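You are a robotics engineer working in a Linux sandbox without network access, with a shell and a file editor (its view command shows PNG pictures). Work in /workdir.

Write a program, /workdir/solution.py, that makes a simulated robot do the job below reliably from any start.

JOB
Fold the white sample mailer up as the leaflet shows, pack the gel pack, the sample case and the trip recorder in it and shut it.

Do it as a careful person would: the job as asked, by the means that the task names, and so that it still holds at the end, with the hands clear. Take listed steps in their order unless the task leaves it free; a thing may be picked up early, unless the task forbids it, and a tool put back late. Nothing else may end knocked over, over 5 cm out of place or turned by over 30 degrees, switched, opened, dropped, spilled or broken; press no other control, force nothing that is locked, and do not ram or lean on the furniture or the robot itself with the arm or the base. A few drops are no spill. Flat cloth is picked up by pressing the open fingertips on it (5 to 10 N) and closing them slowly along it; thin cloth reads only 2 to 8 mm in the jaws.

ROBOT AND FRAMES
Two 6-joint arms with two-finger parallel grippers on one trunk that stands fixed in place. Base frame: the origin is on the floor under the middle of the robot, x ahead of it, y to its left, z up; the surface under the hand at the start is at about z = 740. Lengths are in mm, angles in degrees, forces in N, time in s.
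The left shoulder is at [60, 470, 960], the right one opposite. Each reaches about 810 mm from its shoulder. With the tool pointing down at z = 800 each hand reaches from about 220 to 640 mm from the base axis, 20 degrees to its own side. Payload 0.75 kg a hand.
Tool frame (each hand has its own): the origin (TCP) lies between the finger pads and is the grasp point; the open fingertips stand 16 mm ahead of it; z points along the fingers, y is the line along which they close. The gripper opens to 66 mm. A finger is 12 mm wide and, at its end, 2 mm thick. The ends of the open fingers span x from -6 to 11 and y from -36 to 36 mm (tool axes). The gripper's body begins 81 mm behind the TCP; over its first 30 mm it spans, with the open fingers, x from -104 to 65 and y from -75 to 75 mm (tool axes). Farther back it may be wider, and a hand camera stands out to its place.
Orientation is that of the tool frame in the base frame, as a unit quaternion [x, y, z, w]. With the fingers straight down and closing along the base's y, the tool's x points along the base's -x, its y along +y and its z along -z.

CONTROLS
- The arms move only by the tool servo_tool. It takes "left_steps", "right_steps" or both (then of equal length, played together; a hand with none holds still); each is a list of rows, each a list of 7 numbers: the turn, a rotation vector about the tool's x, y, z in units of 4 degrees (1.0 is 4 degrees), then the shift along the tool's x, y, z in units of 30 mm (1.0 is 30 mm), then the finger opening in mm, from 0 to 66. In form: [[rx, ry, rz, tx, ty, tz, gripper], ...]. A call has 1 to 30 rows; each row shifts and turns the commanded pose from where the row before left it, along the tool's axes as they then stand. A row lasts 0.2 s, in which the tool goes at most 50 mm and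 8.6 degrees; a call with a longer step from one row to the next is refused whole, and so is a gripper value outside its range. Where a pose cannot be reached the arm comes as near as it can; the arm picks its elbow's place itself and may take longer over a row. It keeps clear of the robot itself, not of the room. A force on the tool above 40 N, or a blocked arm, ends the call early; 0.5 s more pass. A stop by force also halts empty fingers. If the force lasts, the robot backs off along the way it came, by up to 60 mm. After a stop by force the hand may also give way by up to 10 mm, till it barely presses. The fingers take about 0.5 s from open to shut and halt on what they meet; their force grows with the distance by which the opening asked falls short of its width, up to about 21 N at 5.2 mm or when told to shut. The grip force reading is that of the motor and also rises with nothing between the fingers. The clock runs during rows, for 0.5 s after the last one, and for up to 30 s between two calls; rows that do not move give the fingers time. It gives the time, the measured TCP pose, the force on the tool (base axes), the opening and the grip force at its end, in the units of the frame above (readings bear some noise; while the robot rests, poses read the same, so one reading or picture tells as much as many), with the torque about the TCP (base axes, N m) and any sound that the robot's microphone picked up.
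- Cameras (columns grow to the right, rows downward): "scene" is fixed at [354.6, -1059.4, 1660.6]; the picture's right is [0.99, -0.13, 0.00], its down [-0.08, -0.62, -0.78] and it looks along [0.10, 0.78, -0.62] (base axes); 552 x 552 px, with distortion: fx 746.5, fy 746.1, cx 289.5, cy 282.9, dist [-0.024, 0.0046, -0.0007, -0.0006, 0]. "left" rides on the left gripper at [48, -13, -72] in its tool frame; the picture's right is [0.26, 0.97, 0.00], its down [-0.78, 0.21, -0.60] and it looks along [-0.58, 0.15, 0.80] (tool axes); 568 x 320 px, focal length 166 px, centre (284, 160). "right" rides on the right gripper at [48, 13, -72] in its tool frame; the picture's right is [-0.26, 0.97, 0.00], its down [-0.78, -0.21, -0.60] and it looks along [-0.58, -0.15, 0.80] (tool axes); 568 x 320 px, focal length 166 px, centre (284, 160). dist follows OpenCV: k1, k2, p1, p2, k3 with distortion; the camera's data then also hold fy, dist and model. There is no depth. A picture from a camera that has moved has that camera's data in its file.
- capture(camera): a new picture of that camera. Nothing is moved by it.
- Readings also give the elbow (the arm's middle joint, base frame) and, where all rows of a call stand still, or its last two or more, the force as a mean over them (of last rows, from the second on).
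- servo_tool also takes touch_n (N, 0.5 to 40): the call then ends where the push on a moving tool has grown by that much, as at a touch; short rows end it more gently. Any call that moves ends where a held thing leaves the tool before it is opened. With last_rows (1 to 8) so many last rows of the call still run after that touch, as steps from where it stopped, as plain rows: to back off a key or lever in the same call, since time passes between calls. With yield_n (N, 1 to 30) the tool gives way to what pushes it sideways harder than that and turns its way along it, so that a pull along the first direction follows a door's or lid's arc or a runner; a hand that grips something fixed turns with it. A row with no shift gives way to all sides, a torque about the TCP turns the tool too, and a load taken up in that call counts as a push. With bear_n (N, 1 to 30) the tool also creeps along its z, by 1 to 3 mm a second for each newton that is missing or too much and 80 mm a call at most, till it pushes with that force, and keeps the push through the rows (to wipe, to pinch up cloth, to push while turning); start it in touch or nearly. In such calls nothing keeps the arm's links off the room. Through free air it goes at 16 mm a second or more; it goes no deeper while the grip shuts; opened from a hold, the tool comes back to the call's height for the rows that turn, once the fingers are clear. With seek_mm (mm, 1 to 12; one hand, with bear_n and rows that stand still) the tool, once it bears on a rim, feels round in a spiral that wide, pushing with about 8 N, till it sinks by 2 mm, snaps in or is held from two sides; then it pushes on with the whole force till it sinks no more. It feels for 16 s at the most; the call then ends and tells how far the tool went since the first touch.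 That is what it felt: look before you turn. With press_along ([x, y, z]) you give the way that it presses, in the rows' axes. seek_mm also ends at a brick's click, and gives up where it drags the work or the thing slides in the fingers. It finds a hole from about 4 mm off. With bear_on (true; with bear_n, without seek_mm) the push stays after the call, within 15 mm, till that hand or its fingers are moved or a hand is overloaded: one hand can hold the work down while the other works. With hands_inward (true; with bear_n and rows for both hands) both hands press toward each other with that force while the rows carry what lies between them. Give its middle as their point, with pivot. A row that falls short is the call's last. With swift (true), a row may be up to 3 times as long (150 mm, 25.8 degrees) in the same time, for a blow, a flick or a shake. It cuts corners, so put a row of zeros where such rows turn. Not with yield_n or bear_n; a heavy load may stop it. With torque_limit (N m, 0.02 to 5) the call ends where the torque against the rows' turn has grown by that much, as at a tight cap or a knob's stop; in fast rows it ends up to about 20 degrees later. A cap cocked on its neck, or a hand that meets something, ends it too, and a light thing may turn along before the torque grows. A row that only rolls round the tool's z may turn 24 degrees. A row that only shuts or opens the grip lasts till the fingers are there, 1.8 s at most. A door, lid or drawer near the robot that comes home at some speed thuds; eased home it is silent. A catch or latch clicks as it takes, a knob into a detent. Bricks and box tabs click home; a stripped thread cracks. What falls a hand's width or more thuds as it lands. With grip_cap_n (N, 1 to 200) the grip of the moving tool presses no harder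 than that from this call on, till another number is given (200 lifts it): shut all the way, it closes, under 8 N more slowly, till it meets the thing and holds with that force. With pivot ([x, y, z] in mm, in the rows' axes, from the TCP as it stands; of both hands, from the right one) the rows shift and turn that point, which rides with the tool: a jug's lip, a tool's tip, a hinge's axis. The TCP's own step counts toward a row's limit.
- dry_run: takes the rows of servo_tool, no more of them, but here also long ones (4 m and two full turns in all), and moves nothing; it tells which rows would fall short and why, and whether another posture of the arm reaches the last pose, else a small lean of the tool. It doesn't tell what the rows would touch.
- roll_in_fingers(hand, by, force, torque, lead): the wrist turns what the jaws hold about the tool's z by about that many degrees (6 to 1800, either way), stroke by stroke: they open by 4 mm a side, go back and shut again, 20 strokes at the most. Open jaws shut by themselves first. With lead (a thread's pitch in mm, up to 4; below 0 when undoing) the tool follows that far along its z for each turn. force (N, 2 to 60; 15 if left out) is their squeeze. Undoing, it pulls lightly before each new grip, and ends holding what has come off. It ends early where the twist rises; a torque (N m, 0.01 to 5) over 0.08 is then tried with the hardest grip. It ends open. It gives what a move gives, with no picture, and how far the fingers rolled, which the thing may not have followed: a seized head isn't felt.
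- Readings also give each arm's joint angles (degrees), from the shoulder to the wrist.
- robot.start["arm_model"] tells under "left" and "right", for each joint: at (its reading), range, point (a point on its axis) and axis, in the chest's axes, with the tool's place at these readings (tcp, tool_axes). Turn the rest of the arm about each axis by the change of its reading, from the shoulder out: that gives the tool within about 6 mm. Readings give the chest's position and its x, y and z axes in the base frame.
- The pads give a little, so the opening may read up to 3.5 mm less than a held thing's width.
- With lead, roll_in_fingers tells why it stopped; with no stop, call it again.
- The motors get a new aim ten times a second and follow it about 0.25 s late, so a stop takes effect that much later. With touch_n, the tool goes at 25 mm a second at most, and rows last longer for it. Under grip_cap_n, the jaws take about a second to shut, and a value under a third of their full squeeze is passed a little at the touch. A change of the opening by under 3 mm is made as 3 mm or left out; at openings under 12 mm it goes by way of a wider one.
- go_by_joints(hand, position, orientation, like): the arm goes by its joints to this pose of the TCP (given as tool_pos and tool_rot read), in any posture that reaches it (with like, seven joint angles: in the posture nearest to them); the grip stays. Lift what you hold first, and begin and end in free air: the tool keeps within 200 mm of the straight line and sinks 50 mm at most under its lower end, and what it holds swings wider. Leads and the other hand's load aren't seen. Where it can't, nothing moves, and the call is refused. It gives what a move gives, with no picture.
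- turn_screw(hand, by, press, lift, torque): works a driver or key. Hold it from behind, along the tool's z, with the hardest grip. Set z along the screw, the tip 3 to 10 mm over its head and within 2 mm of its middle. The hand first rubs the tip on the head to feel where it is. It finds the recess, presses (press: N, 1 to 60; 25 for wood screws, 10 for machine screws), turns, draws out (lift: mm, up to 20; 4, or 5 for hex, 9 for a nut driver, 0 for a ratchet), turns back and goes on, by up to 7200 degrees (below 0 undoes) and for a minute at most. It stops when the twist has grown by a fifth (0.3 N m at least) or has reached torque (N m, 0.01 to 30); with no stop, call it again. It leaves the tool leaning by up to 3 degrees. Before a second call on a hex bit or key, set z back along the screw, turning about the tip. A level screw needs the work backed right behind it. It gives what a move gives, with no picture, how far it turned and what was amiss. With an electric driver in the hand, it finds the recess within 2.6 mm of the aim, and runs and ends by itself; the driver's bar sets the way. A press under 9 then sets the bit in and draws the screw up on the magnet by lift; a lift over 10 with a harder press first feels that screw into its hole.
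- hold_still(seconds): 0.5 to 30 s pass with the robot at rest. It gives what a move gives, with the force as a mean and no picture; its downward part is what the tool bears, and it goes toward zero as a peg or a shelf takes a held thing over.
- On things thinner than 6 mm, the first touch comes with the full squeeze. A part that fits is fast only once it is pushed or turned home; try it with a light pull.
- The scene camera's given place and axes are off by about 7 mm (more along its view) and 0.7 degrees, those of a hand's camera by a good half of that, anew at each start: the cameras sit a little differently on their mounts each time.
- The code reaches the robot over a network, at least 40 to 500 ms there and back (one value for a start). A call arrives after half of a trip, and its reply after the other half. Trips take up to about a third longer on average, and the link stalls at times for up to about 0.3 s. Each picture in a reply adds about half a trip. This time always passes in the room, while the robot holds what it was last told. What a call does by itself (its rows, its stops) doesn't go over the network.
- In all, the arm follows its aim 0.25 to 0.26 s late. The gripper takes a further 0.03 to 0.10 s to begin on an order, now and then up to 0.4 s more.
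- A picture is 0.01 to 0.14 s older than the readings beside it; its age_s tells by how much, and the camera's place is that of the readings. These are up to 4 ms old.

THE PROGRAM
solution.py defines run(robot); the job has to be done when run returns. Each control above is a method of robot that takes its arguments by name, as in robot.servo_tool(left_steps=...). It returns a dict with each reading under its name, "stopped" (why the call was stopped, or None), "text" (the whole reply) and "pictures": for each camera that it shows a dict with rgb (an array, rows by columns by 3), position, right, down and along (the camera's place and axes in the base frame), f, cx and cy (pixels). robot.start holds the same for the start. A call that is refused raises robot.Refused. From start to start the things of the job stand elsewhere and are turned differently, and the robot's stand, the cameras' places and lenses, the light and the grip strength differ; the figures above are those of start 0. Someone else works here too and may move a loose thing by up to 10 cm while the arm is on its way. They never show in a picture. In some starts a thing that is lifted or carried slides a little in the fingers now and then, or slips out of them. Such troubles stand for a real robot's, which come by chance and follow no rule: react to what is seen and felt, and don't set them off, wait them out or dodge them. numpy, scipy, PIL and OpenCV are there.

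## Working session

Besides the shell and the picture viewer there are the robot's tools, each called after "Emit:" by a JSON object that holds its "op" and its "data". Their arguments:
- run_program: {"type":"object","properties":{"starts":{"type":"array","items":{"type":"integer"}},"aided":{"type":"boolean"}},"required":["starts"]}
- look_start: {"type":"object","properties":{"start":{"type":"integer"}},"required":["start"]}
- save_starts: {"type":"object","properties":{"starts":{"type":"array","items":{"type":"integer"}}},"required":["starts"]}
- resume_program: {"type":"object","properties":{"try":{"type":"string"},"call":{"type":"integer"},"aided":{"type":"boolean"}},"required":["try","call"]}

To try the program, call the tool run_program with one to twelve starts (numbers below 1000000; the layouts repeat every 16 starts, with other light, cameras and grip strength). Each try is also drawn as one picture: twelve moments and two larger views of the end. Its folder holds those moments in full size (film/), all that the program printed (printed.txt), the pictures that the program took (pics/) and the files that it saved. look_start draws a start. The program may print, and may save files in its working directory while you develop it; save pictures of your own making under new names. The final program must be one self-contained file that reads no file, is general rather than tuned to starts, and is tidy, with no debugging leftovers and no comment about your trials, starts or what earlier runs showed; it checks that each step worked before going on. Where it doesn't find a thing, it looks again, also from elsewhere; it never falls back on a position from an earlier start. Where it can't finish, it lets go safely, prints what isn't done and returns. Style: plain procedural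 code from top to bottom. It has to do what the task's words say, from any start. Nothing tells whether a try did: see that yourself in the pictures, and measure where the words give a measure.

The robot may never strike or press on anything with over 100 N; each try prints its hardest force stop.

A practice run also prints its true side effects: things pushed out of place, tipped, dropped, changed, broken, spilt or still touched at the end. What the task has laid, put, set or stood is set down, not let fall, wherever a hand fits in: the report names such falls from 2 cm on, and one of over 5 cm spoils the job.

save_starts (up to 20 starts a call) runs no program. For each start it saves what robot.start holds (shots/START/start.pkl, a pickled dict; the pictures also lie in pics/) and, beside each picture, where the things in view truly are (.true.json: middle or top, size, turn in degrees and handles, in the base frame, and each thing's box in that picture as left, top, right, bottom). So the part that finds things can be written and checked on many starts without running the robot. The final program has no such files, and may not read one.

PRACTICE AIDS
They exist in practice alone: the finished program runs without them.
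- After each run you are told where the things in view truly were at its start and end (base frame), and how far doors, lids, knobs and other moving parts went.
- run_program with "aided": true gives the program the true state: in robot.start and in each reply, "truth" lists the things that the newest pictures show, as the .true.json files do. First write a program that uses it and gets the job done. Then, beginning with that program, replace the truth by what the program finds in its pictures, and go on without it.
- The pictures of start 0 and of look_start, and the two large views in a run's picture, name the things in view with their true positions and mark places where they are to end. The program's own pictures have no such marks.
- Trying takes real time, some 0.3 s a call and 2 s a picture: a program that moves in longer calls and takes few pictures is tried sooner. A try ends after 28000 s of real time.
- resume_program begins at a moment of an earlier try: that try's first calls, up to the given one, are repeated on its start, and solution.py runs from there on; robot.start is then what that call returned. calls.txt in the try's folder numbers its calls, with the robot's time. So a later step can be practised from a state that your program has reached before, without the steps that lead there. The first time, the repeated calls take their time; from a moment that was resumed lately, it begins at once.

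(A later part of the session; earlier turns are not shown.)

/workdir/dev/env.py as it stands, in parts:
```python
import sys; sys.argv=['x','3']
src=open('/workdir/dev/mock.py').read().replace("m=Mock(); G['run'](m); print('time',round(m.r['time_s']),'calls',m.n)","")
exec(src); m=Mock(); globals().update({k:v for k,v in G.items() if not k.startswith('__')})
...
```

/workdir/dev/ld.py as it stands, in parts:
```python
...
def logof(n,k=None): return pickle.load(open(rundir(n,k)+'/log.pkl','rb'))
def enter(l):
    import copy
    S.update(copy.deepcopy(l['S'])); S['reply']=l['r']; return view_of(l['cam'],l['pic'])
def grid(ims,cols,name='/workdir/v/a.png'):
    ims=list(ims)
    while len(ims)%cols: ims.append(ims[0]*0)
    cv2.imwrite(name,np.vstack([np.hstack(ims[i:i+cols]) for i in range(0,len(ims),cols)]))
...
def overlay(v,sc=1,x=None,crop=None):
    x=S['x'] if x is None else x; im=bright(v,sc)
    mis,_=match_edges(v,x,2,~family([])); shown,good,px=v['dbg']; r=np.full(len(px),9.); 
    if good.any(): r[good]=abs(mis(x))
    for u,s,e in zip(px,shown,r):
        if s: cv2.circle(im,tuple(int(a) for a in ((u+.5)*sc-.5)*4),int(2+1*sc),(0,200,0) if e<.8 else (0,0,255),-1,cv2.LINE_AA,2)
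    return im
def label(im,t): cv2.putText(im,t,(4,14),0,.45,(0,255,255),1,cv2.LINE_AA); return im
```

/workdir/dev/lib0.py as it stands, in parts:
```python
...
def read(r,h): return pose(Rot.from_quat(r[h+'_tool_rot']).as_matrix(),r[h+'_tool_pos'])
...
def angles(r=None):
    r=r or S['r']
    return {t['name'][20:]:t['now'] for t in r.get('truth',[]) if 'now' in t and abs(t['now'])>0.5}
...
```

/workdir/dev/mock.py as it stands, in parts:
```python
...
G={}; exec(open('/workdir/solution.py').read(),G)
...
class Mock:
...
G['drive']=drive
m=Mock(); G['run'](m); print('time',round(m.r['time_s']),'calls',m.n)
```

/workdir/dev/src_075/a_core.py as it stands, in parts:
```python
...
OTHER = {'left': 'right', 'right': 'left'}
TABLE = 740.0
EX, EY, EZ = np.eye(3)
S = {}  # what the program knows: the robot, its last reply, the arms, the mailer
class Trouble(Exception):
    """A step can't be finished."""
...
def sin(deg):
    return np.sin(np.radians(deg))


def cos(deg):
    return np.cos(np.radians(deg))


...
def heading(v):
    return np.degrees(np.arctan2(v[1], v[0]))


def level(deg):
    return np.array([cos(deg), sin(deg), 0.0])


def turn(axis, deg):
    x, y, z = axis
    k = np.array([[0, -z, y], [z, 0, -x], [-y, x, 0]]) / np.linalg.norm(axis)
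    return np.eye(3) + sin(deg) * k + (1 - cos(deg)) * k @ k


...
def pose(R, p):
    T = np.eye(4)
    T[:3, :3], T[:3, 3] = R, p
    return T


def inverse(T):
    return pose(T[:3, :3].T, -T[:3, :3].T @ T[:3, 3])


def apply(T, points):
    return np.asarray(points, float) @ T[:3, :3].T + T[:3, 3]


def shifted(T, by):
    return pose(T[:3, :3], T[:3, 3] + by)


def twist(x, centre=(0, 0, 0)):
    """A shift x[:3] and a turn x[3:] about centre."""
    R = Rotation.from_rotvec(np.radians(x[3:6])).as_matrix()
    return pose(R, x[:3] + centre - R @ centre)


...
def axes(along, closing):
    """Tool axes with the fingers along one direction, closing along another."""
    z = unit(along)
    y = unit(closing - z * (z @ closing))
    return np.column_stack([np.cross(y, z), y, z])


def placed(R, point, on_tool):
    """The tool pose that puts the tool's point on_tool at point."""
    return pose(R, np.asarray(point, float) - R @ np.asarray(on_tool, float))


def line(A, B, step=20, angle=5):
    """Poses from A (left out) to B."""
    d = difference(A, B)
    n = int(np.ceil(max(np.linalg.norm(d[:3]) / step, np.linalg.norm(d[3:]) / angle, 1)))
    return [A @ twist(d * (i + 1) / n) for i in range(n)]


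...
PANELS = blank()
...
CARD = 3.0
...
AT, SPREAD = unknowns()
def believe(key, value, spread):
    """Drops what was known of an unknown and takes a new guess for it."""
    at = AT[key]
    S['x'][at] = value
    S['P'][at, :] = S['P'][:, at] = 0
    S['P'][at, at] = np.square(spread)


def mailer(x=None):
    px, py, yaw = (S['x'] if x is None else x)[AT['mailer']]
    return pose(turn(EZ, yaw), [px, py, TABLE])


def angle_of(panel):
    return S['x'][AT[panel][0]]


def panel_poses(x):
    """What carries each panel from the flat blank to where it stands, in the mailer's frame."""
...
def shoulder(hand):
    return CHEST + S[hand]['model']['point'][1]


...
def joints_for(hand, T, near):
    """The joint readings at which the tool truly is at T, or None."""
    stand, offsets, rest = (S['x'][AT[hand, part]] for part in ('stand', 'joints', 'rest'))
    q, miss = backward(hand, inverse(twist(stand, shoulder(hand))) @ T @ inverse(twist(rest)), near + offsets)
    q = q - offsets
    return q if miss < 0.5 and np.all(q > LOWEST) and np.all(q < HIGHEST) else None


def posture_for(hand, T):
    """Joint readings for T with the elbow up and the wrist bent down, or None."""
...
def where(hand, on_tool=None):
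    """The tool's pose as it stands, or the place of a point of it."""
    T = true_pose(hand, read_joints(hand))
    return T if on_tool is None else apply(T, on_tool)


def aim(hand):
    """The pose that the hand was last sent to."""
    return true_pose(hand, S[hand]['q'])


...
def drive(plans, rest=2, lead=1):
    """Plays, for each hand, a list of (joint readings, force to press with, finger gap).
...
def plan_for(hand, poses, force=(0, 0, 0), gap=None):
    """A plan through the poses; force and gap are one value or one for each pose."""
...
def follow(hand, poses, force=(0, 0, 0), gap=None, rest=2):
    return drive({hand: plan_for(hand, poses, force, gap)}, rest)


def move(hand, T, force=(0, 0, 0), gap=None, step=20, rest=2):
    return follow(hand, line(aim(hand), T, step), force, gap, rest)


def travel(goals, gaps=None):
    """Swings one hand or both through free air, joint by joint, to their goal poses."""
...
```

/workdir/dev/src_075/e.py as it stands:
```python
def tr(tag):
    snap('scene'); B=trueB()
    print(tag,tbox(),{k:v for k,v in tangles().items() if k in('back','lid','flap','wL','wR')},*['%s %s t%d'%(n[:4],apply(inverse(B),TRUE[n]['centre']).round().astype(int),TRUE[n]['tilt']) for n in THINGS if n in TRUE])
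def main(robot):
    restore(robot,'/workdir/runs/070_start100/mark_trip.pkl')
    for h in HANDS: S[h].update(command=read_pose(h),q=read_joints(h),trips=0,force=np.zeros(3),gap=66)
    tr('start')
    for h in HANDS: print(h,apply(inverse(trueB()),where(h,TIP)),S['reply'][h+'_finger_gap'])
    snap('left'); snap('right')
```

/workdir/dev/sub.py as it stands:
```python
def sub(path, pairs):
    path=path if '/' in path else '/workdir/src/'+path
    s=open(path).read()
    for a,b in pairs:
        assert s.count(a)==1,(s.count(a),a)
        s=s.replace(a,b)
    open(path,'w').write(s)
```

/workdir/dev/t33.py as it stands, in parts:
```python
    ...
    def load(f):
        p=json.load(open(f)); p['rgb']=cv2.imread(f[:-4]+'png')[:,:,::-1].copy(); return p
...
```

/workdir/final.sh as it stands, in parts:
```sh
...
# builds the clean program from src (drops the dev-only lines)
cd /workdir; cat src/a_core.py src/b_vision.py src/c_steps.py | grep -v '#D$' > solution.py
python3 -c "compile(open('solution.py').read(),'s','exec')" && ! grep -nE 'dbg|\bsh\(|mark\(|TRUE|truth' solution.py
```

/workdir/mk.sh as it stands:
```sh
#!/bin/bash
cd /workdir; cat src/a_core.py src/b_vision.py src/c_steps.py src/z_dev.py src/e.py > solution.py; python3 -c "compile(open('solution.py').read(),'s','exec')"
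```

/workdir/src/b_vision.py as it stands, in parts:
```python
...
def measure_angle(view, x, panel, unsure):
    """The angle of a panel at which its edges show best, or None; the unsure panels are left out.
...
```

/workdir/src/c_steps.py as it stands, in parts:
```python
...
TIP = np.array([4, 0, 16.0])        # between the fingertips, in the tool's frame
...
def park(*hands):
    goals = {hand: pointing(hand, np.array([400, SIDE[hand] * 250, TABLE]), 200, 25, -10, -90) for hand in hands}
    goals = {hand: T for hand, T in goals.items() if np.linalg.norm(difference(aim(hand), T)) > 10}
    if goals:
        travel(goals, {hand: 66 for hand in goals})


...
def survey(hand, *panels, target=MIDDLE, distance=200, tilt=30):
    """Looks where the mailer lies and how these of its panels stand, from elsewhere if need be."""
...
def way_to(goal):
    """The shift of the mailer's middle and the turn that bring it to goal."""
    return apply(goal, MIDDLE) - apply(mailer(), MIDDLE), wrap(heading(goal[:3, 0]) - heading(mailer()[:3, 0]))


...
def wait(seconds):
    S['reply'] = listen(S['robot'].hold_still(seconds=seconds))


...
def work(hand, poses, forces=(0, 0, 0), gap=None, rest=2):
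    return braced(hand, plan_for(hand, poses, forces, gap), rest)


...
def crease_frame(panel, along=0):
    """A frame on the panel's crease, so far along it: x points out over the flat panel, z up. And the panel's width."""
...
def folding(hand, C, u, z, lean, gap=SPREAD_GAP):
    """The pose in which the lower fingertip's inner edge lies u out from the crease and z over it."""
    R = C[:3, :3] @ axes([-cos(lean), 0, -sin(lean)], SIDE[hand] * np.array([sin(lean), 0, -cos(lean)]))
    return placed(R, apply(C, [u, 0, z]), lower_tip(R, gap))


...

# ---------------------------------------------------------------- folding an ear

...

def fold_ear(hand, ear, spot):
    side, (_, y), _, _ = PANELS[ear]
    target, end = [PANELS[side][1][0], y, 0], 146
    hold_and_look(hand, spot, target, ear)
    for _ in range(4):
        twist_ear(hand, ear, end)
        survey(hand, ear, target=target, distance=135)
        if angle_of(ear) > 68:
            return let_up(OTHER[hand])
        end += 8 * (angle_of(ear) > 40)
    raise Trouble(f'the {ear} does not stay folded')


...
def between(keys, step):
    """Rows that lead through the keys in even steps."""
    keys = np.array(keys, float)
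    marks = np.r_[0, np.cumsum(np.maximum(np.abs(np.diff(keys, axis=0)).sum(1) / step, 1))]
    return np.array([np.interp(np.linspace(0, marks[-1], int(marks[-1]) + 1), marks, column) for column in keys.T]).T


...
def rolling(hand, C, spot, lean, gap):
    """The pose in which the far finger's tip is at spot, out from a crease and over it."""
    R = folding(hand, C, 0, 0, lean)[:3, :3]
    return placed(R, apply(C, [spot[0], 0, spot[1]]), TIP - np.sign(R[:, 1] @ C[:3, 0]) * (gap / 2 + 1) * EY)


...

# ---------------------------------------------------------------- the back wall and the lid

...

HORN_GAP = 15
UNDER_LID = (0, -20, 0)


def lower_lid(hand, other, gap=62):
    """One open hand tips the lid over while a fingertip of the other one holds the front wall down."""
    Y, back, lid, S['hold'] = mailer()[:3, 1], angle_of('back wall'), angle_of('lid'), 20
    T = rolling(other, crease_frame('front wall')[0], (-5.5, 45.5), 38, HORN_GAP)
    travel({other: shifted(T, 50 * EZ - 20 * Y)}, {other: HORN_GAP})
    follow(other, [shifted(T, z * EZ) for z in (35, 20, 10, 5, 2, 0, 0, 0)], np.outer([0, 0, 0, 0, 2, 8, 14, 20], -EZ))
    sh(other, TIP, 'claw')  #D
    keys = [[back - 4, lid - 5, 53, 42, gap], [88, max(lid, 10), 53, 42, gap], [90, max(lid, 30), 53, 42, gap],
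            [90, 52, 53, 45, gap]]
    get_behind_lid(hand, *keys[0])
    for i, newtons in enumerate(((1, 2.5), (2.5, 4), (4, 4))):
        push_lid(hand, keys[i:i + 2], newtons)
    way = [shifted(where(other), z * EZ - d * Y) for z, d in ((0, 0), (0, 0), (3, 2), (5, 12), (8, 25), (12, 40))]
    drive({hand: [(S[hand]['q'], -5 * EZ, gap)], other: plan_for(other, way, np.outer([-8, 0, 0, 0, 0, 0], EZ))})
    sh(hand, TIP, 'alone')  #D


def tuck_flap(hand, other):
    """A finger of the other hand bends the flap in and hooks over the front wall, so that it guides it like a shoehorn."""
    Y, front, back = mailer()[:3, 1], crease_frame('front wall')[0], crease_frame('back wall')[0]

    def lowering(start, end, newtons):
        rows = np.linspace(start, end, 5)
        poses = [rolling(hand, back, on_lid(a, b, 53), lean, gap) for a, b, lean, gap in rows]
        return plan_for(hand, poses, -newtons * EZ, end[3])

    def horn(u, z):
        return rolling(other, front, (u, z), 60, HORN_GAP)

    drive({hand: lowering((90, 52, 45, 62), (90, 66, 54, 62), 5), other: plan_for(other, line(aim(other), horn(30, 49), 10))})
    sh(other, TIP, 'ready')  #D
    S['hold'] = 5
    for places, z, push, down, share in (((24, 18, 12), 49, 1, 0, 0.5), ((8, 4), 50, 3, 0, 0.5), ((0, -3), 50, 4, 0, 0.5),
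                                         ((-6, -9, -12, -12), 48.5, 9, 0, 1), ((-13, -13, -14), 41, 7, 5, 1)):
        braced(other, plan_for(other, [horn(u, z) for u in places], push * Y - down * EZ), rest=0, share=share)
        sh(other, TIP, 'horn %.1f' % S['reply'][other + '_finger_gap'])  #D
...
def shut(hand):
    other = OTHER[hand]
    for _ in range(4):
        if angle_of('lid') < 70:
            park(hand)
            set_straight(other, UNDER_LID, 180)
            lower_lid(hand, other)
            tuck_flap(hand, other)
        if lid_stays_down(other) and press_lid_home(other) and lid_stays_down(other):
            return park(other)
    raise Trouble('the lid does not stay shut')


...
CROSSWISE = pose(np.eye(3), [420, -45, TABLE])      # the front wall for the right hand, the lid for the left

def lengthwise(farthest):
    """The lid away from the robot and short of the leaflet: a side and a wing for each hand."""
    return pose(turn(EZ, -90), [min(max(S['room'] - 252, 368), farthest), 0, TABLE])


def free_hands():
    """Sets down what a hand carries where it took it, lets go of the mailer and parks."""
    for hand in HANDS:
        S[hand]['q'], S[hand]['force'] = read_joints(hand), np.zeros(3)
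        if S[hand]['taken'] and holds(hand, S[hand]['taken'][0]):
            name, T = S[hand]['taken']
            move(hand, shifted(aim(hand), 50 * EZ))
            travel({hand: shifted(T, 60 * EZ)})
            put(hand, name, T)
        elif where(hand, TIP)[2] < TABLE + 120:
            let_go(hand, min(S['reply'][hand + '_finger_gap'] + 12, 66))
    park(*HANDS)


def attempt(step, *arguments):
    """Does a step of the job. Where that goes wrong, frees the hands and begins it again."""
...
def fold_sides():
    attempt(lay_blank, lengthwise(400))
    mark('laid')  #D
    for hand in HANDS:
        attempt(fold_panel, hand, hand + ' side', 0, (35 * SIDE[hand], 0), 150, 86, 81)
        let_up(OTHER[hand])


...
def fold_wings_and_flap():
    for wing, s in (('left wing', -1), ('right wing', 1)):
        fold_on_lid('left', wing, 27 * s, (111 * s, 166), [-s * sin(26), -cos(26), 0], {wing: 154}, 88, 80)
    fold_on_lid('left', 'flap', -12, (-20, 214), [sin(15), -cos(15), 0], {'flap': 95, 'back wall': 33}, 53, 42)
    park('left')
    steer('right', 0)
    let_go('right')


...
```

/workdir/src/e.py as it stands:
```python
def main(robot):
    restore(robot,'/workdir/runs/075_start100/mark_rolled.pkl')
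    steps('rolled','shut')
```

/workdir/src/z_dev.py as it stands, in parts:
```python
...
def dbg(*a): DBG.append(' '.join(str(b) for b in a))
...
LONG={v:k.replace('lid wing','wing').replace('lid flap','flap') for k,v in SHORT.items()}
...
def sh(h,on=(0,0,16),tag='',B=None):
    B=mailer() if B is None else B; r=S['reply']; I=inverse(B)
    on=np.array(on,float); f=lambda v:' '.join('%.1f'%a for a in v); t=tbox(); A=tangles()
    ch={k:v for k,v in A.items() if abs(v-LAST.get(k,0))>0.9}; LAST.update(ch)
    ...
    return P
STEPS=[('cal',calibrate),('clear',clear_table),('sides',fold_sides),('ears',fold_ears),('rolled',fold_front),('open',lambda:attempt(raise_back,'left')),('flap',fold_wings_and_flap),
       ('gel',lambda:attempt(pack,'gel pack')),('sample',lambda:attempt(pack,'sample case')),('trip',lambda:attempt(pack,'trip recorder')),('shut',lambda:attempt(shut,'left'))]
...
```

```bash
cd /workdir; cp -r src dev/src_077; python3 - <<'E'
exec(open('dev/sub.py').read())
s=open('src/c_steps.py').read()
def cut(s,a,b):
    i=s.index(a); j=s.index(b,i); return s[:i],s[i:j],s[j:]
# --- gripping helpers go before the ear section
h,old,t=cut(s,'# ---------------------------------------------------------------- folding an ear','def fold_ear(')
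new='''# ---------------------------------------------------------------- bending a panel that stands free

def strain(hand, poses):
    """How far the wrist rolls from its middle on the way through the poses."""
    q, worst = posture_for(hand, poses[0]), 0
    for T in poses:
        q = None if q is None else joints_for(hand, T, q)
        worst = max(worst, 999 if q is None else abs(q[5]))
    return worst


def bent(angles):
    """The estimate, with some creases at other angles."""
    x = S['x'].copy()
    for panel, angle in angles.items():
        x[AT[panel]] = angle
    return x


def sweep(panel, grip, start, end):
    """The poses of a hand that grips a panel while creases go from some angles to others."""
    start, end = bent(start), bent(end)
    states = np.linspace(start, end, int(np.abs(end - start).max() / 7.5) + 2)
    return [mailer() @ panel_poses(x)[panel] @ grip for x in states]


def grip_on(hand, panel, spot, way, far):
    """The grip at spot with the fingers along way, both as on the flat blank, that lets the wrist follow to the angles far."""
    grips = [placed(axes(level(way), sign * EZ), [*spot, CARD / 2], TIP) for sign in (1, -1)]
    dbg('bend', panel, [round(strain(hand, sweep(panel, G, {}, far))) for G in grips])  #D
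    return min(grips, key=lambda G: strain(hand, sweep(panel, G, {}, far)))


def draw_off(hand):
    work(hand, [shifted(aim(hand), -d * aim(hand)[:3, 2]) for d in (0, 0, 0, 10, 30, 50, 70)], gap=20)
    sh(hand, TIP, 'off')  #D


def take_hold(hand, T, gap):
    """Goes along its fingers to the grip T and shuts them. Returns whether they have card between them."""
    travel({hand: shifted(T, -55 * T[:3, 2])}, {hand: gap})
    work(hand, line(aim(hand), T, 12))
    work(hand, [T], gap=0)
    sh(hand, TIP, 'gripped %.1f' % S['reply'][hand + '_finger_gap'])  #D
    if S['reply'][hand + '_finger_gap'] > CARD / 3:
        return True
    draw_off(hand)
    return False


def bend(hand, panel, grip, start, far, rest, newtons=0):
    """Leads the gripped panel to the angles far, holds it there, and lets go of it at the angles rest."""
    there = sweep(panel, grip, start, far)[1:]
    work(hand, there, [newtons * grip[2, 1] * T[:3, 1] for T in there])
    wait(6)
    sh(hand, TIP, 'bent')  #D
    work(hand, sweep(panel, grip, far, rest))
    draw_off(hand)


def twist_ear(hand, ear, end):
    """Takes the ear of a standing side from above and turns it inward: as far as end, or part way if the wrist runs out."""
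    side, (_, y), _, outline = PANELS[ear]
    corner = np.array([PANELS[side][1][0], y, 0])
    s, e, _ = np.sign(corner)
    lean = np.interp(np.linalg.norm((apply(mailer(), corner) - shoulder(hand))[:2]), [525, 555], [0, 12])
    spot, way = (114.5 * s, e * (max(abs(p[1]) for p in outline) - 11)), heading([-s * cos(lean), e * sin(lean)])
    for end in (end, 60):
        grip = grip_on(hand, ear, spot, way, {ear: end})
        poses = sweep(ear, grip, {}, {ear: end})
        if strain(hand, poses) < 168:
            break
    if take_hold(hand, poses[0], 28):
        bend(hand, ear, grip, {}, {ear: end}, {ear: 0.56 * end})
    believe(ear, 0.56 * end, 30)


'''
s=h+new+t
h,old,t=cut(s,'# ---------------------------------------------------------------- the back wall and the lid','HORN_GAP = 15')
new='''# ---------------------------------------------------------------- standing the lid up

def pinches_wall(hand):
    return S[hand]['gap'] == 0 and 5 < S['reply'][hand + '_finger_gap'] < 13


def pinch_front_wall(hand):
    park(OTHER[hand])
    survey(hand, target=[0, -57, 0], distance=150)
    C = crease_frame('front wall', 20)[0]
    T = placed(folding(hand, C, 0, 0, 90)[:3, :3], apply(C, [-3.5, 0, 24]), TIP)
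    travel({hand: shifted(T, 60 * EZ)}, {hand: 34})
    follow(hand, line(aim(hand), T, 15))
    follow(hand, [T] * 3, gap=0)
    sh(hand, TIP, 'pinch %.1f' % S['reply'][hand + '_finger_gap'])  #D
    if not pinches_wall(hand):
        raise Trouble('the fingers have missed the front wall')


def let_go(hand, gap=30):
    follow(hand, [where(hand)] * 4, gap=gap)
    follow(hand, [shifted(aim(hand), -d * aim(hand)[:3, 2]) for d in (10, 30, 50, 70)])


def steer(hand, yaw):
    """Slides the mailer to its place by its front wall and turns it to that yaw there. The hand keeps hold of it."""
    if not pinches_wall(hand):
        pinch_front_wall(hand)
    grip, S['hold'] = inverse(mailer()) @ where(hand), 4
    move(hand, pose(turn(EZ, yaw), CROSSWISE[:3, 3]) @ inverse(mailer()) @ aim(hand), step=10)
    moved = where(hand) @ inverse(grip)
    believe('mailer', [*moved[:2, 3], heading(moved[:3, 0])], [6, 6, 4])


def look_at_lid(hand, *panels):
    """Looks how the lid leans now, and how these panels stand on it."""
    believe('back wall', angle_of('back wall'), 30)
    believe('lid', 3, 3)
    survey(hand, 'back wall', *panels, target=[-30, 110, 40], distance=230, tilt=25)


def tipped(degrees):
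    """What tips the mailer forward over its front edge."""
    return twist(np.r_[0, 0, 0, degrees * mailer()[:3, 0]], apply(mailer(), [0, -58, 0]))


def raise_back(hand):
    """The other hand tips the mailer by its front wall, so that this one can take the lid by a wing and stand it up."""
    other, wing, far = OTHER[hand], 'left wing', {'back wall': 90, 'lid': 12}
    steer(other, -12)
    survey(hand, target=[-30, 100, 0], distance=200)
    for _ in range(3):
        start, grip = angle_of('back wall'), grip_on(hand, wing, (-108, 166), -82, far)
        tilts, backs = np.linspace(0, max(28 - start, 0), 9), np.linspace(max(start, 45), start, 9)
        holds = [tipped(a) @ aim(other) for a in tilts]
        grips = [tipped(a) @ sweep(wing, grip, {}, {'back wall': b})[-1] for a, b in zip(tilts, backs)]
        follow(other, holds)
        sh(other, TIP, 'tipped')  #D
        if take_hold(hand, grips[-1], 36):
            lift = 2.5 * grip[2, 1] * grips[0][:3, 1]
            drive({other: plan_for(other, holds[::-1]), hand: plan_for(hand, grips[::-1], lift)})
            sh(hand, TIP, 'untipped')  #D
            bend(hand, wing, grip, {'back wall': backs[0]}, far, {'back wall': 47, 'lid': 5}, 2.5)
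            believe('back wall', 47, 30)
        else:
            follow(other, holds[::-1])
        look_at_lid(hand)
        if angle_of('back wall') > 33:
            return
    raise Trouble('the back wall does not come up')


def fold_on_lid(hand, panel, yaw, spot, way, far, rest, least):
    """Bends a panel of the standing lid, while the other hand holds the mailer at that yaw."""
    for _ in range(3):
        steer(OTHER[hand], yaw)
        look_at_lid(hand)
        grip = grip_on(hand, panel, spot, way, far)
        if take_hold(hand, sweep(panel, grip, {}, {})[0], 36):
            bend(hand, panel, grip, {}, far, {panel: rest})
        believe(panel, rest, 30)
        look_at_lid(hand, panel)
        if angle_of(panel) > least:
            return
    raise Trouble(f'the {panel} does not stay folded')


# ---------------------------------------------------------------- shutting the lid

'''
s=h+new+t
s=s.replace('''UNDER_LID = (0, -20, 0)


''','''UNDER_LID = (0, -20, 0)


def set_straight(hand):
    """Looks at the mailer, and slides it back if it has strayed."""
    for _ in range(4):
        survey(hand, target=UNDER_LID, distance=180)
        if np.linalg.norm(mailer()[:3, 3] - CROSSWISE[:3, 3]) < 18 and abs(way_to(CROSSWISE)[1]) < 7:
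            return
        steer(hand, 0)
        let_go(hand)
    raise Trouble('the mailer does not get to where it can be shut')


def on_lid(back, lid):
    """The middle of the lid's outside: so far out from the back wall's crease and so far over it."""
    return (43 * level(back) + 53 * level(back + lid) + 2.5 * level(back + lid - 90))[:2]


def get_behind_lid(hand, back, lid, lean, gap):
    C = crease_frame('back wall')[0]
    T = rolling(hand, C, on_lid(back, lid), lean, gap)
    behind = shifted(T, 60 * C[:3, 0])
    travel({hand: shifted(behind, 30 * EZ)}, {hand: gap})
    follow(hand, line(aim(hand), behind) + line(behind, T, 10))
    sh(hand, TIP, 'behind')  #D


def push_lid(hand, keys, newtons):
    """Leads the far fingertip along on the lid. Keys: the angles of back wall and lid, the hand's lean, its gap."""
    C, rows = crease_frame('back wall')[0], between(keys, 7)
    forces = [f * (cos(back + lid) * EZ - sin(back + lid) * C[:3, 0])
              for (back, lid), f in zip(rows[:, :2], np.linspace(*newtons, len(rows)))]
    work(hand, [rolling(hand, C, on_lid(*row[:2]), *row[2:]) for row in rows], forces, rows[:, 3], rest=0)
    sh(hand, TIP, 'lid %d %d' % tuple(rows[-1, :2]))  #D


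''')
open('src/c_steps.py','w').write(s)
sub('c_steps.py',[
('''    keys = [[back - 4, lid - 5, 53, 42, gap], [88, max(lid, 10), 53, 42, gap], [90, max(lid, 30), 53, 42, gap],
            [90, 52, 53, 45, gap]]
''','''    keys = [[back - 4, lid - 5, 42, gap], [88, max(lid, 10), 42, gap], [90, max(lid, 30), 42, gap], [90, 52, 45, gap]]
'''),
('on_lid(a, b, 53)','on_lid(a, b)'),
('set_straight(other, UNDER_LID, 180)','set_straight(other)'),
('''def lengthwise(farthest):
    """The lid away from the robot and short of the leaflet: a side and a wing for each hand."""
    return pose(turn(EZ, -90), [min(max(S['room'] - 252, 368), farthest), 0, TABLE])''',
'''def lengthwise():
    """The lid away from the robot and short of the leaflet: a side for each hand."""
    return pose(turn(EZ, -90), [np.clip(S['room'] - 252, 368, 400), 0, TABLE])'''),
('lengthwise(400)','lengthwise()'),
('''    for wing, s in (('left wing', -1), ('right wing', 1)):
        fold_on_lid('left', wing, 27 * s, (111 * s, 166), [-s * sin(26), -cos(26), 0], {wing: 154}, 88, 80)
    fold_on_lid('left', 'flap', -12, (-20, 214), [sin(15), -cos(15), 0], {'flap': 95, 'back wall': 33}, 53, 42)
''','''    for wing, s in (('left wing', -1), ('right wing', 1)):
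        attempt(fold_on_lid, 'left', wing, 27 * s, (111 * s, 166), -90 - 26 * s, {wing: 154}, 88, 78)
    attempt(fold_on_lid, 'left', 'flap', -12, (-20, 214), -75, {'flap': 95, 'back wall': 33}, 53, 40)
'''),
("elif where(hand, TIP)[2] < TABLE + 120:","elif where(hand, TIP)[2] < TABLE + 135:"),
])
E
grep -n "poking\|on_lid(" src/c_steps.py
grep -h "gripped" runs/07[0-7]*/dbg.txt | awk '{print $3}' | sort | uniq -c; grep -h " pinch " runs/07[0-7]*/dbg.txt | awk '{print $3}' | sort -n | uniq -c
python3 - <<'E'
import pickle,glob
# finger gap when shut and empty
for f in sorted(glob.glob('/workdir/runs/070*/log.pkl'))[:8]:
    L=pickle.load(open(f,'rb'))
    print(f,[ (l['r']['left_finger_gap'],l['r']['right_finger_gap']) for l in L if min(l['r']['left_finger_gap'],l['r']['right_finger_gap'])<4][:8])
E
```

```text
640:def fold_on_lid(hand, panel, yaw, spot, way, far, rest, least):
672:def on_lid(back, lid):
679:    T = rolling(hand, C, on_lid(back, lid), lean, gap)
691:    work(hand, [rolling(hand, C, on_lid(*row[:2]), *row[2:]) for row in rows], forces, rows[:, 3], rest=0)
717:        poses = [rolling(hand, back, on_lid(a, b), lean, gap) for a, b, lean, gap in rows]
      5 0.0
     12 1.8
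      4 1.9
     24 2.0
      1 2.1
      1 8.4
      1 8.5
      7 8.6
      1 8.7
      1 9.0
      2 9.2
      2 9.4
      2 9.6
      1 9.7
/workdir/runs/070_start100/log.pkl [(66.0, 0.0), (66.0, 0.0), (66.0, 0.0), (66.0, 0.0), (0.0, 65.7), (0.0, 65.7), (0.0, 65.7), (0.0, 65.7)]
/workdir/runs/070_start102/log.pkl [(66.0, 0.0), (66.0, 0.0), (66.0, 0.0), (66.0, 0.0), (0.0, 65.8), (0.0, 65.8), (0.0, 65.8), (0.0, 65.8)]
/workdir/runs/070_start103/log.pkl [(65.8, 0.0), (65.8, 0.0), (65.8, 0.0), (65.8, 0.0), (65.8, 0.0), (65.8, 0.0), (65.8, 0.0), (0.0, 66.0)]
/workdir/runs/070_start104/log.pkl [(65.6, 0.0), (65.6, 0.0), (65.6, 0.0), (65.6, 0.0), (0.0, 65.6), (0.0, 65.6), (0.0, 65.6), (0.0, 65.6)]
/workdir/runs/070_start110/log.pkl [(66.0, 0.0), (66.0, 0.0), (66.0, 0.0), (66.0, 0.0), (66.0, 0.0), (0.0, 66.0), (0.0, 66.0), (0.0, 66.0)]
/workdir/runs/070_start116/log.pkl [(66.0, 0.0), (66.0, 0.0), (66.0, 0.0), (66.0, 0.0), (0.0, 65.6), (0.0, 65.6), (0.0, 65.6), (0.0, 65.6)]
/workdir/runs/070_start97/log.pkl [(65.8, 0.0), (65.8, 0.0), (65.8, 0.0), (0.0, 66.0), (0.0, 66.0), (0.0, 66.0), (0.0, 66.0), (65.7, 0.0)]
/workdir/runs/070_start98/log.pkl [(66.0, 0.0), (66.0, 0.0), (66.0, 0.0), (0.0, 66.0), (0.0, 66.0), (0.0, 66.0), (66.0, 0.0), (66.0, 0.0)]
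```

```bash
cd /workdir; grep -A3 -B2 "gripped 0.0" runs/07[0-7]*/dbg.txt | cut -c1-220 | head -60; grep -h "gripped" runs/06*/dbg.txt | awk '{print $3}' | sort | uniq -c
```

```text
runs/075_start100/dbg.txt-308 survey l err -5.2 1.7 -0.5 top 89/93 back 50/9 lid 4/51
runs/075_start100/dbg.txt-bend left wing [999, np.float64(138.19015029378804)]
runs/075_start100/dbg.txt:311 gripped 0.0 l w -111.0 122.7 88.5 | at -112.4 124.9 88.3 | F -4 2 0 g21.9 | 425 -49 -29 t0 back=9.2 wL=2.0
runs/075_start100/dbg.txt-312 bend l w -107.9 113.1 95.4 | at -108.7 112.6 93.8 | F -9 2 2 g22.0 | 425 -49 -29 t0 
runs/075_start100/dbg.txt-313 bend l w -99.3 106.0 100.5 | at -100.3 108.0 98.9 | F -10 3 1 g21.9 | 425 -49 -29 t0 
runs/075_start100/dbg.txt-314 bend l w -87.6 103.2 102.5 | at -88.9 104.2 101.0 | F -12 2 0 g21.6 | 425 -49 -29 t0 
--
runs/075_start100/dbg.txt-324 survey l left wing err -5.3 1.9 -0.0 top 89/93 back 50/7 lid 3/50 wL 47/1
runs/075_start100/dbg.txt-bend left wing [np.float64(123.32470888306457), np.float64(137.94551738769155)]
runs/075_start100/dbg.txt:327 gripped 0.0 l w -103.2 108.3 98.9 | at -104.5 109.7 97.9 | F -1 1 0 g22.2 | 425 -48 -29 t0 back=7.2
runs/075_start100/dbg.txt-328 bend l w -92.8 103.8 102.2 | at -93.7 104.8 101.1 | F -12 3 0 g21.7 | 425 -48 -29 t0 
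runs/075_start100/dbg.txt-329 bend l w -81.0 103.8 102.1 | at -81.6 104.7 101.1 | F -15 4 0 g21.7 | 425 -48 -29 t0 
runs/075_start100/dbg.txt-330 bend l w -70.6 108.5 98.8 | at -70.8 110.1 97.5 | F -20 3 0 g22.0 | 425 -48 -29 t0 
--
runs/075_start100/dbg.txt-338 survey l left wing err -5.5 2.0 -0.2 top 89/93 back 50/7 lid 3/50 wL 47/1
runs/075_start100/dbg.txt-bend left wing [np.float64(123.17907174202759), np.float64(137.7517054795861)]
runs/075_start100/dbg.txt:341 gripped 0.0 l w -103.1 108.3 99.0 | at -102.3 109.8 99.0 | F -3 1 -1 g22.5 | 424 -48 -29 t0 
runs/075_start100/dbg.txt-342 bend l w -92.7 103.8 102.2 | at -93.6 104.3 101.2 | F -11 2 0 g21.3 | 424 -48 -29 t0 
runs/075_start100/dbg.txt-343 bend l w -80.9 103.9 102.1 | at -81.3 104.3 101.6 | F -15 4 0 g21.5 | 424 -48 -29 t0 
runs/075_start100/dbg.txt-344 bend l w -70.6 108.5 98.8 | at -70.2 109.3 97.0 | F -19 3 0 g21.5 | 424 -48 -29 t0 
--
runs/075_start100/dbg.txt-352 survey l left wing err -5.4 1.7 -0.1 top 89/93 back 50/7 lid 3/50 wL 14/1
runs/075_start100/dbg.txt-bend left wing [999, np.float64(137.8606306614405)]
runs/075_start100/dbg.txt:355 gripped 0.0 l w -110.2 117.8 92.1 | at -112.0 118.0 91.4 | F -4 0 0 g22.5 | 424 -48 -29 t0 
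runs/075_start100/dbg.txt-356 bend l w -104.2 109.1 98.3 | at -104.8 111.2 97.5 | F -10 2 0 g21.4 | 424 -48 -29 t0 
runs/075_start100/dbg.txt-357 bend l w -93.7 104.0 102.0 | at -93.5 106.2 101.1 | F -11 3 0 g21.6 | 424 -48 -29 t0 
runs/075_start100/dbg.txt-358 bend l w -81.4 103.8 102.2 | at -81.6 104.9 100.4 | F -13 3 0 g22.2 | 424 -48 -29 t0 
--
runs/075_start100/dbg.txt-367 survey l left wing err -5.6 1.8 -0.4 top 89/93 back 50/7 lid 3/50 wL 47/1
runs/075_start100/dbg.txt-bend left wing [np.float64(123.47504296906747), np.float64(137.70325953106277)]
runs/075_start100/dbg.txt:370 gripped 0.0 l w -103.1 108.4 98.9 | at -104.1 108.7 99.1 | F -2 0 -1 g21.9 | 424 -48 -29 t0 
runs/075_start100/dbg.txt-371 bend l w -92.7 103.9 102.1 | at -93.5 104.2 101.2 | F -10 3 0 g21.8 | 424 -48 -29 t0 
runs/075_start100/dbg.txt-372 bend l w -80.9 103.9 102.1 | at -80.7 103.9 100.7 | F -15 3 0 g21.5 | 424 -48 -29 t0 
runs/075_start100/dbg.txt-373 bend l w -70.6 108.5 98.8 | at -70.6 109.8 96.9 | F -20 4 0 g21.8 | 424 -48 -29 t0 
     10 1.7
     17 1.8
     23 1.9
     11 2.0
     10 2.1
      9 2.2
```

```bash
cd /workdir; cat > dev/t49.py <<'E'
exec(open('/workdir/dev/ld.py').read())
import sys
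L=logof(int(sys.argv[1]),int(sys.argv[2])); ims=[]
for l in L:
    if l['n'] in map(int,sys.argv[3:]):
        v=enter(l)
        ok=_locate(v,None,(),0.3)
        for k in ('back','lid','wL','wR','flap'): believe(LONG[k],l['angles'][k],2)
        _locate(v,None,(),0.3)
        ims.append(label(overlay(v,1.5),'%d %s'%(l['n'],v['res'])))
        for k in ('wL','wR','flap'):
            a=measure_angle(v,S['x'],LONG[k],()); aa,s=v['scan'][LONG[k]]
            print(l['n'],l['cam'],k,'true',l['angles'][k],'read',a,' '.join('%d:%.1f'%z for z in zip(aa[::3],np.convolve(s,[.25,.5,.25],'same')[::3])))
grid(ims,2)
E
python3 dev/t49.py 77 100 348 366 375 396 434
```

```text
348 left wL true 86.2 read 85.0 0:-1.4 7:-1.8 15:-1.9 22:-2.0 30:-2.0 37:-2.0 45:-1.6 52:-1.5 60:-1.0 67:-0.2 75:0.1 82:4.0 90:3.1 97:0.7 105:0.0 112:-0.1
348 left wR true 87.6 read 90.0 0:-1.1 7:-1.5 15:-1.9 22:-1.9 30:-1.9 37:-1.8 45:-1.7 52:-0.9 60:-0.8 67:-0.7 75:0.1 82:0.8 90:1.1 97:0.1 105:-0.3 112:-0.8
348 left flap true -5.2 read 0.0 0:4.3 7:-1.5 15:-0.4 22:-0.3 30:-1.8 37:-2.0 45:-2.0 52:-2.3 60:1.0 67:-1.5 75:-0.8 82:-1.5 90:-1.6 97:-1.8 105:-2.1 112:-2.4
366 left wL true 86.2 read 85.0 0:-0.6 7:-0.9 15:-0.4 22:-0.4 30:0.2 37:0.1 45:1.2 52:0.4 60:-0.5 67:-1.4 75:-0.4 82:4.2 90:3.3 97:2.0 105:0.0 112:-0.9
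366 left wR true 87.6 read 87.5 0:1.0 7:0.6 15:-0.4 22:-1.4 30:-1.3 37:-0.2 45:1.0 52:1.1 60:1.3 67:2.3 75:3.6 82:4.1 90:4.1 97:2.4 105:0.3 112:0.2
366 left flap true 54.8 read 57.5 0:-1.6 7:-1.5 15:-1.8 22:0.1 30:-0.2 37:0.2 45:-1.0 52:2.1 60:2.9 67:-0.3 75:-1.9 82:-1.7 90:-2.3 97:-1.9 105:-1.1 112:-1.3
375 left wL true 86.2 read None 0:0.0 7:0.0 15:0.0 22:0.0 30:0.0 37:0.0 45:0.0 52:0.0 60:0.0 67:0.0 75:0.0 82:0.0 90:0.0 97:0.0 105:0.0 112:0.0
375 left wR true 87.6 read 85.0 0:-0.6 7:-0.8 15:-0.6 22:-0.3 30:-0.4 37:-0.9 45:-0.9 52:-0.2 60:0.5 67:0.8 75:1.8 82:2.7 90:2.7 97:1.3 105:0.4 112:0.6
375 left flap true 54.8 read 50.0 0:-1.3 7:-1.8 15:-1.9 22:-1.9 30:-2.0 37:-1.8 45:-1.0 52:2.6 60:1.2 67:0.1 75:-1.2 82:-1.6 90:-1.5 97:-1.2 105:-0.5 112:-1.3
396 right wL true 86.2 read 87.5 0:-1.4 7:-1.8 15:-1.8 22:-1.8 30:-1.7 37:-1.6 45:-1.5 52:-1.3 60:-1.3 67:-0.9 75:0.4 82:1.7 90:1.8 97:1.2 105:-0.2 112:-0.8
396 right wR true 87.6 read 87.5 0:-0.1 7:-0.5 15:-0.7 22:-0.7 30:-0.7 37:-0.7 45:-0.6 52:-0.5 60:-0.3 67:-0.0 75:1.0 82:2.7 90:2.8 97:1.3 105:0.7 112:-0.2
396 right flap true 54.8 read 50.0 0:-0.6 7:-0.5 15:-0.4 22:-0.1 30:0.0 37:0.6 45:1.2 52:1.1 60:0.9 67:0.7 75:-0.0 82:0.2 90:0.6 97:0.4 105:1.2 112:-0.3
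434 right wL true 86.1 read 92.5 0:-0.9 7:-1.2 15:-1.1 22:-1.1 30:-1.0 37:-0.8 45:-0.8 52:-0.7 60:-0.7 67:-0.6 75:0.4 82:0.6 90:1.2 97:0.9 105:0.3 112:0.2
434 right wR true 87.6 read 90.0 0:-0.5 7:-0.1 15:-0.7 22:-1.2 30:-0.8 37:-0.9 45:-0.9 52:-1.0 60:-0.9 67:-0.2 75:1.2 82:1.0 90:2.5 97:0.1 105:-0.8 112:0.9
434 right flap true 54.8 read 52.5 0:-0.5 7:-0.3 15:1.3 22:1.5 30:1.6 37:1.9 45:2.7 52:2.9 60:2.2 67:-0.5 75:-0.5 82:-0.6 90:-0.6 97:-0.0 105:0.5 112:0.2
```

View /workdir/v/a.png

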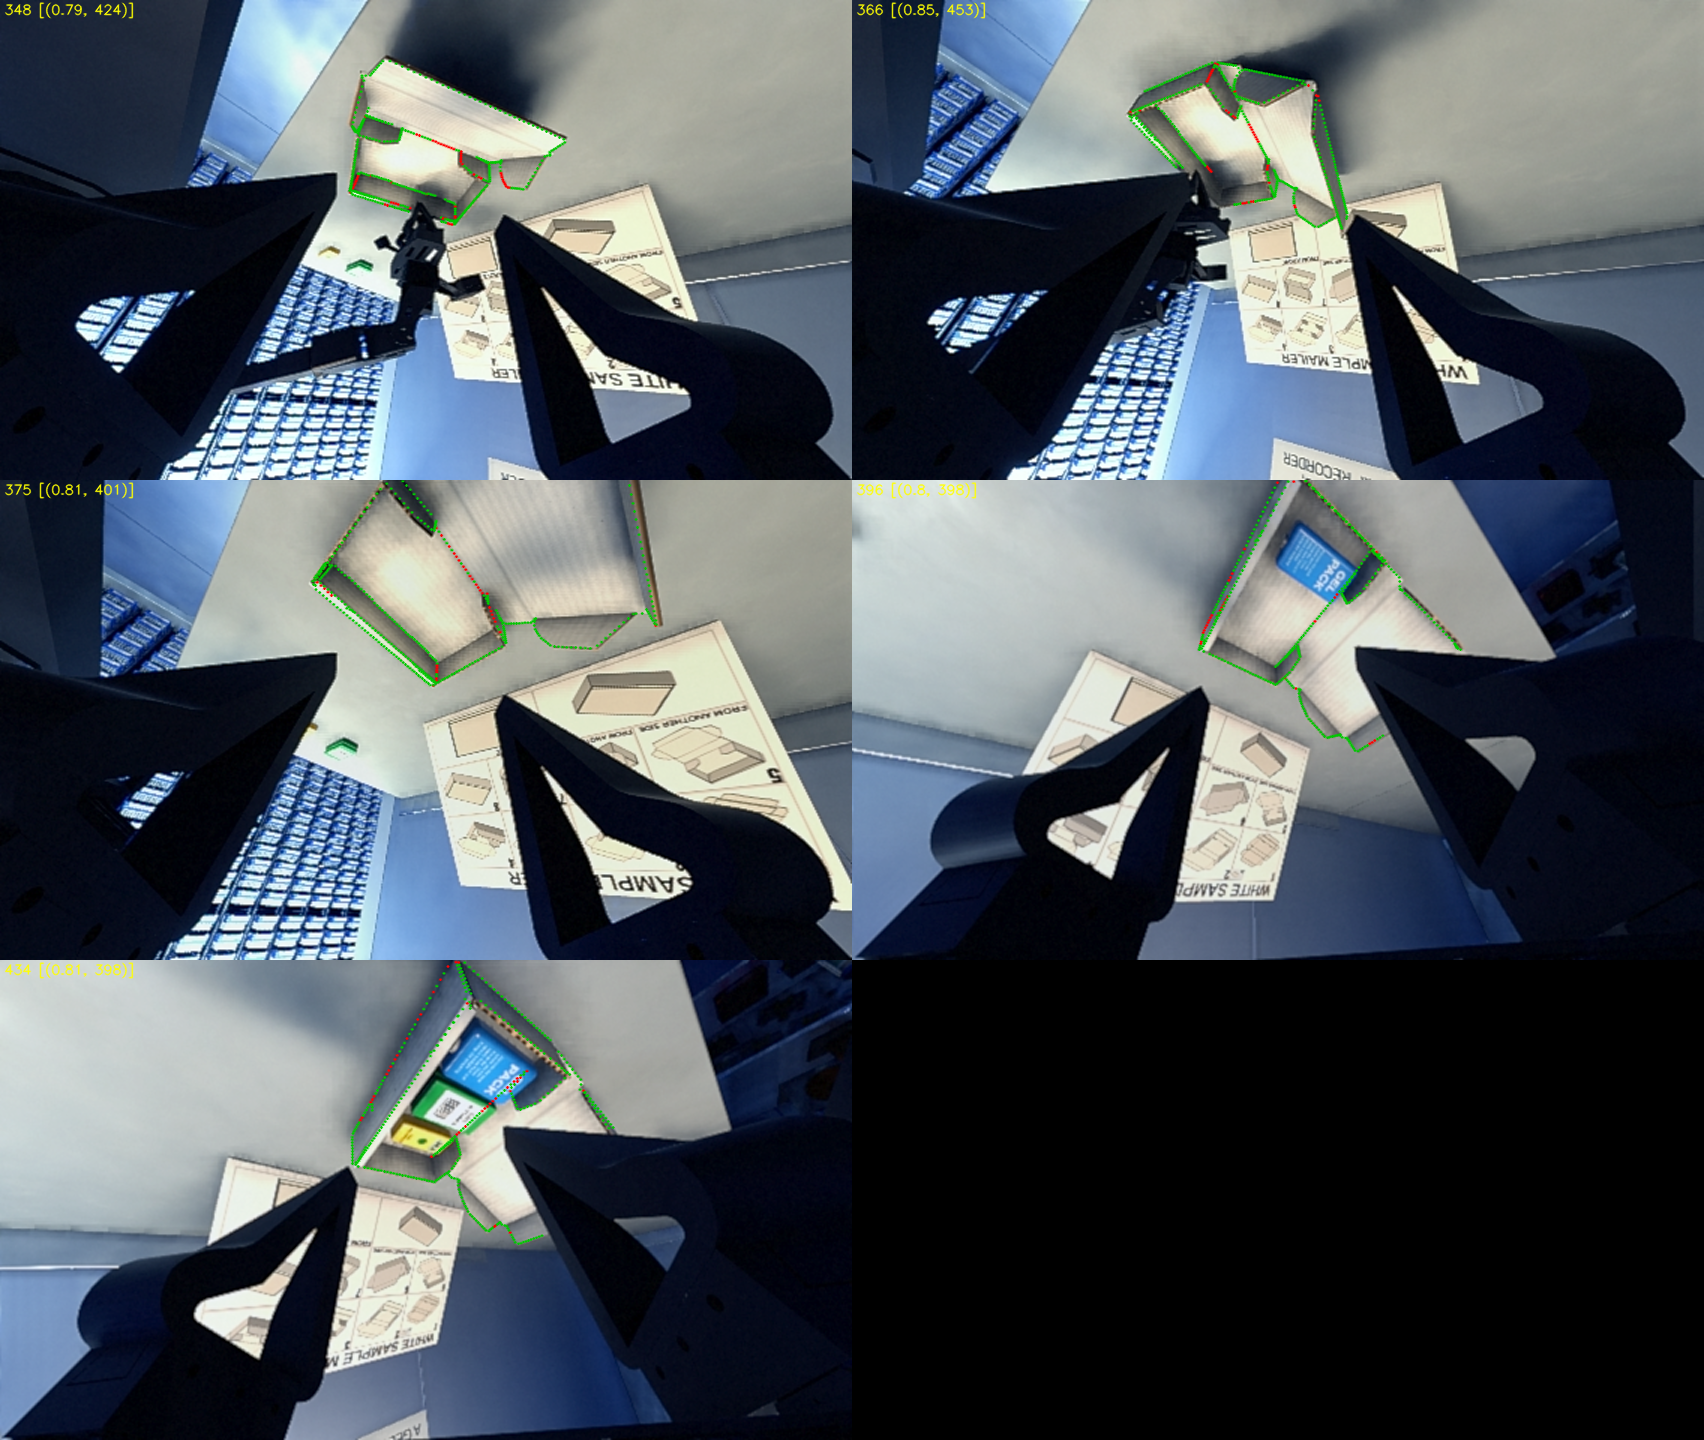

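```bash
cd /workdir; python3 - <<'E'
exec(open('dev/sub.py').read())
sub('c_steps.py',[
('''def fold_on_lid(hand, panel, yaw, spot, way, far, rest, least):
    """Bends a panel of the standing lid, while the other hand holds the mailer at that yaw."""
    for _ in range(3):
        steer(OTHER[hand], yaw)
''','''def fold_on_lid(hand, panel, yaws, spot, way, far, rest, least):
    """Bends a panel of the standing lid. The other hand turns the mailer to one yaw for that, and to another to show it."""
    for _ in range(3):
        steer(OTHER[hand], yaws[0])
'''),
('''        believe(panel, rest, 30)
        look_at_lid(hand, panel)
''','''        believe(panel, rest, 30)
        park(hand)
        steer(OTHER[hand], yaws[1])
        look_at_lid(hand, panel)
'''),
("wing, 27 * s, (111","wing, (27 * s, -12), (111"),
("'flap', -12, (-20, 214)","'flap', (-12, 20), (-20, 214)"),
])
sub('z_dev.py',[("('flap',fold_wings_and_flap)","('flap',fold_wings_and_flap)")])
E
python3 - <<'E'
s=open('/workdir/dev/mock.py').read()
s=s.replace("m=Mock(); G","""_th=G['take_hold']; _pw=G['pinch_front_wall']
def th(h,T,g):
    _w=G['work']
    def w(hand,poses,forces=(0,0,0),gap=None,rest=2):
        r=_w(hand,poses,forces,gap,rest)
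        if gap==0: G['S']['reply'][hand+'_finger_gap']=2
        return r
    G['work']=w; r=_th(h,T,g); G['work']=_w; return r
G['take_hold']=th; G['pinches_wall']=lambda h:G['S'][h]['gap']==0 and G['where'](h,G['TIP'])[2]<770 and G['where'](h)[2,2]<-0.85
m=Mock(); G""")
open('/workdir/dev/mock.py','w').write(s)
E
printf 'def main(robot):\n    full(Spy(robot))\n' > src/e.py && ./mk.sh; for k in 0 2 14; do python3 dev/mock.py $k > /tmp/m$k.txt 2>&1 & done; wait; cat /tmp/m0.txt /tmp/m2.txt /tmp/m14.txt | cut -c1-170
```

```text
   !! call 278 bend<raise_back<attempt hands 10 low 103 leaflet 491 platform 63 body-card 58 fingers-card 1
   !! call 280 bend<raise_back<attempt hands 10 low 103 leaflet 491 platform 63 body-card 58 fingers-card 1
   !! call 290 bend<fold_on_lid<attempt hands 70 low 93 leaflet 483 platform 116 body-card 1 fingers-card 1
   !! call 301 travel<take_hold<th hands 127 low 103 leaflet 528 platform 112 body-card 85 fingers-card 11
   !! call 304 bend<fold_on_lid<attempt hands 40 low 91 leaflet 538 platform 85 body-card 1 fingers-card 1
   !! call 318 bend<fold_on_lid<attempt hands 11 low 102 leaflet 491 platform 142 body-card 7 fingers-card 0
   !! call 320 bend<fold_on_lid<attempt hands 11 low 102 leaflet 491 platform 142 body-card 7 fingers-card 1
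   !! call 416 travel<park<lid_stays_down hands 94 low 140 leaflet 457 platform 85 body-card 4 fingers-card 0
The mailer is folded, packed and shut.
cal:19 clear:76 laid:94 sides:138 ears:198 front:229 down:243 rolled:263 open:283 flap:329 gel:349 sample:369 trip:388 shut:434
time 962 calls 353
   !! call 143 pitch 11
   !! call 152 pitch 11
   !! call 158 pitch 11
   !! call 167 pitch 11
   !! call 279 bend<raise_back<attempt hands 10 low 103 leaflet 491 platform 63 body-card 58 fingers-card 1
   !! call 281 bend<raise_back<attempt hands 10 low 103 leaflet 491 platform 63 body-card 58 fingers-card 1
   !! call 291 bend<fold_on_lid<attempt hands 70 low 93 leaflet 483 platform 116 body-card 1 fingers-card 1
   !! call 302 travel<take_hold<th hands 127 low 103 leaflet 528 platform 112 body-card 85 fingers-card 11
   !! call 305 bend<fold_on_lid<attempt hands 40 low 91 leaflet 538 platform 85 body-card 1 fingers-card 1
   !! call 319 bend<fold_on_lid<attempt hands 11 low 102 leaflet 491 platform 142 body-card 7 fingers-card 0
   !! call 321 bend<fold_on_lid<attempt hands 11 low 102 leaflet 491 platform 142 body-card 7 fingers-card 1
   !! call 417 travel<park<lid_stays_down hands 94 low 140 leaflet 457 platform 85 body-card 4 fingers-card 0
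The mailer is folded, packed and shut.
cal:19 clear:69 laid:95 sides:139 ears:199 front:230 down:244 rolled:264 open:284 flap:330 gel:350 sample:370 trip:389 shut:435
time 975 calls 354
   !! call 300 bend<raise_back<attempt hands 10 low 103 leaflet 491 platform 63 body-card 58 fingers-card 1
   !! call 302 bend<raise_back<attempt hands 10 low 103 leaflet 491 platform 63 body-card 58 fingers-card 1
   !! call 312 bend<fold_on_lid<attempt hands 70 low 93 leaflet 483 platform 116 body-card 1 fingers-card 1
   !! call 314 bend<fold_on_lid<attempt hands 70 low 103 leaflet 483 platform 140 body-card 1 fingers-card 1
   !! call 323 travel<take_hold<th hands 127 low 103 leaflet 528 platform 112 body-card 85 fingers-card 11
   !! call 326 bend<fold_on_lid<attempt hands 40 low 91 leaflet 538 platform 85 body-card 1 fingers-card 1
   !! call 340 bend<fold_on_lid<attempt hands 11 low 102 leaflet 491 platform 142 body-card 7 fingers-card 0
   !! call 342 bend<fold_on_lid<attempt hands 11 low 102 leaflet 491 platform 142 body-card 7 fingers-card 1
   !! call 438 travel<park<lid_stays_down hands 94 low 140 leaflet 457 platform 85 body-card 4 fingers-card 0
The mailer is folded, packed and shut.
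cal:19 clear:82 laid:116 sides:160 ears:220 front:251 down:265 rolled:285 open:305 flap:351 gel:371 sample:391 trip:410 shut:456
time 1026 calls 372
```

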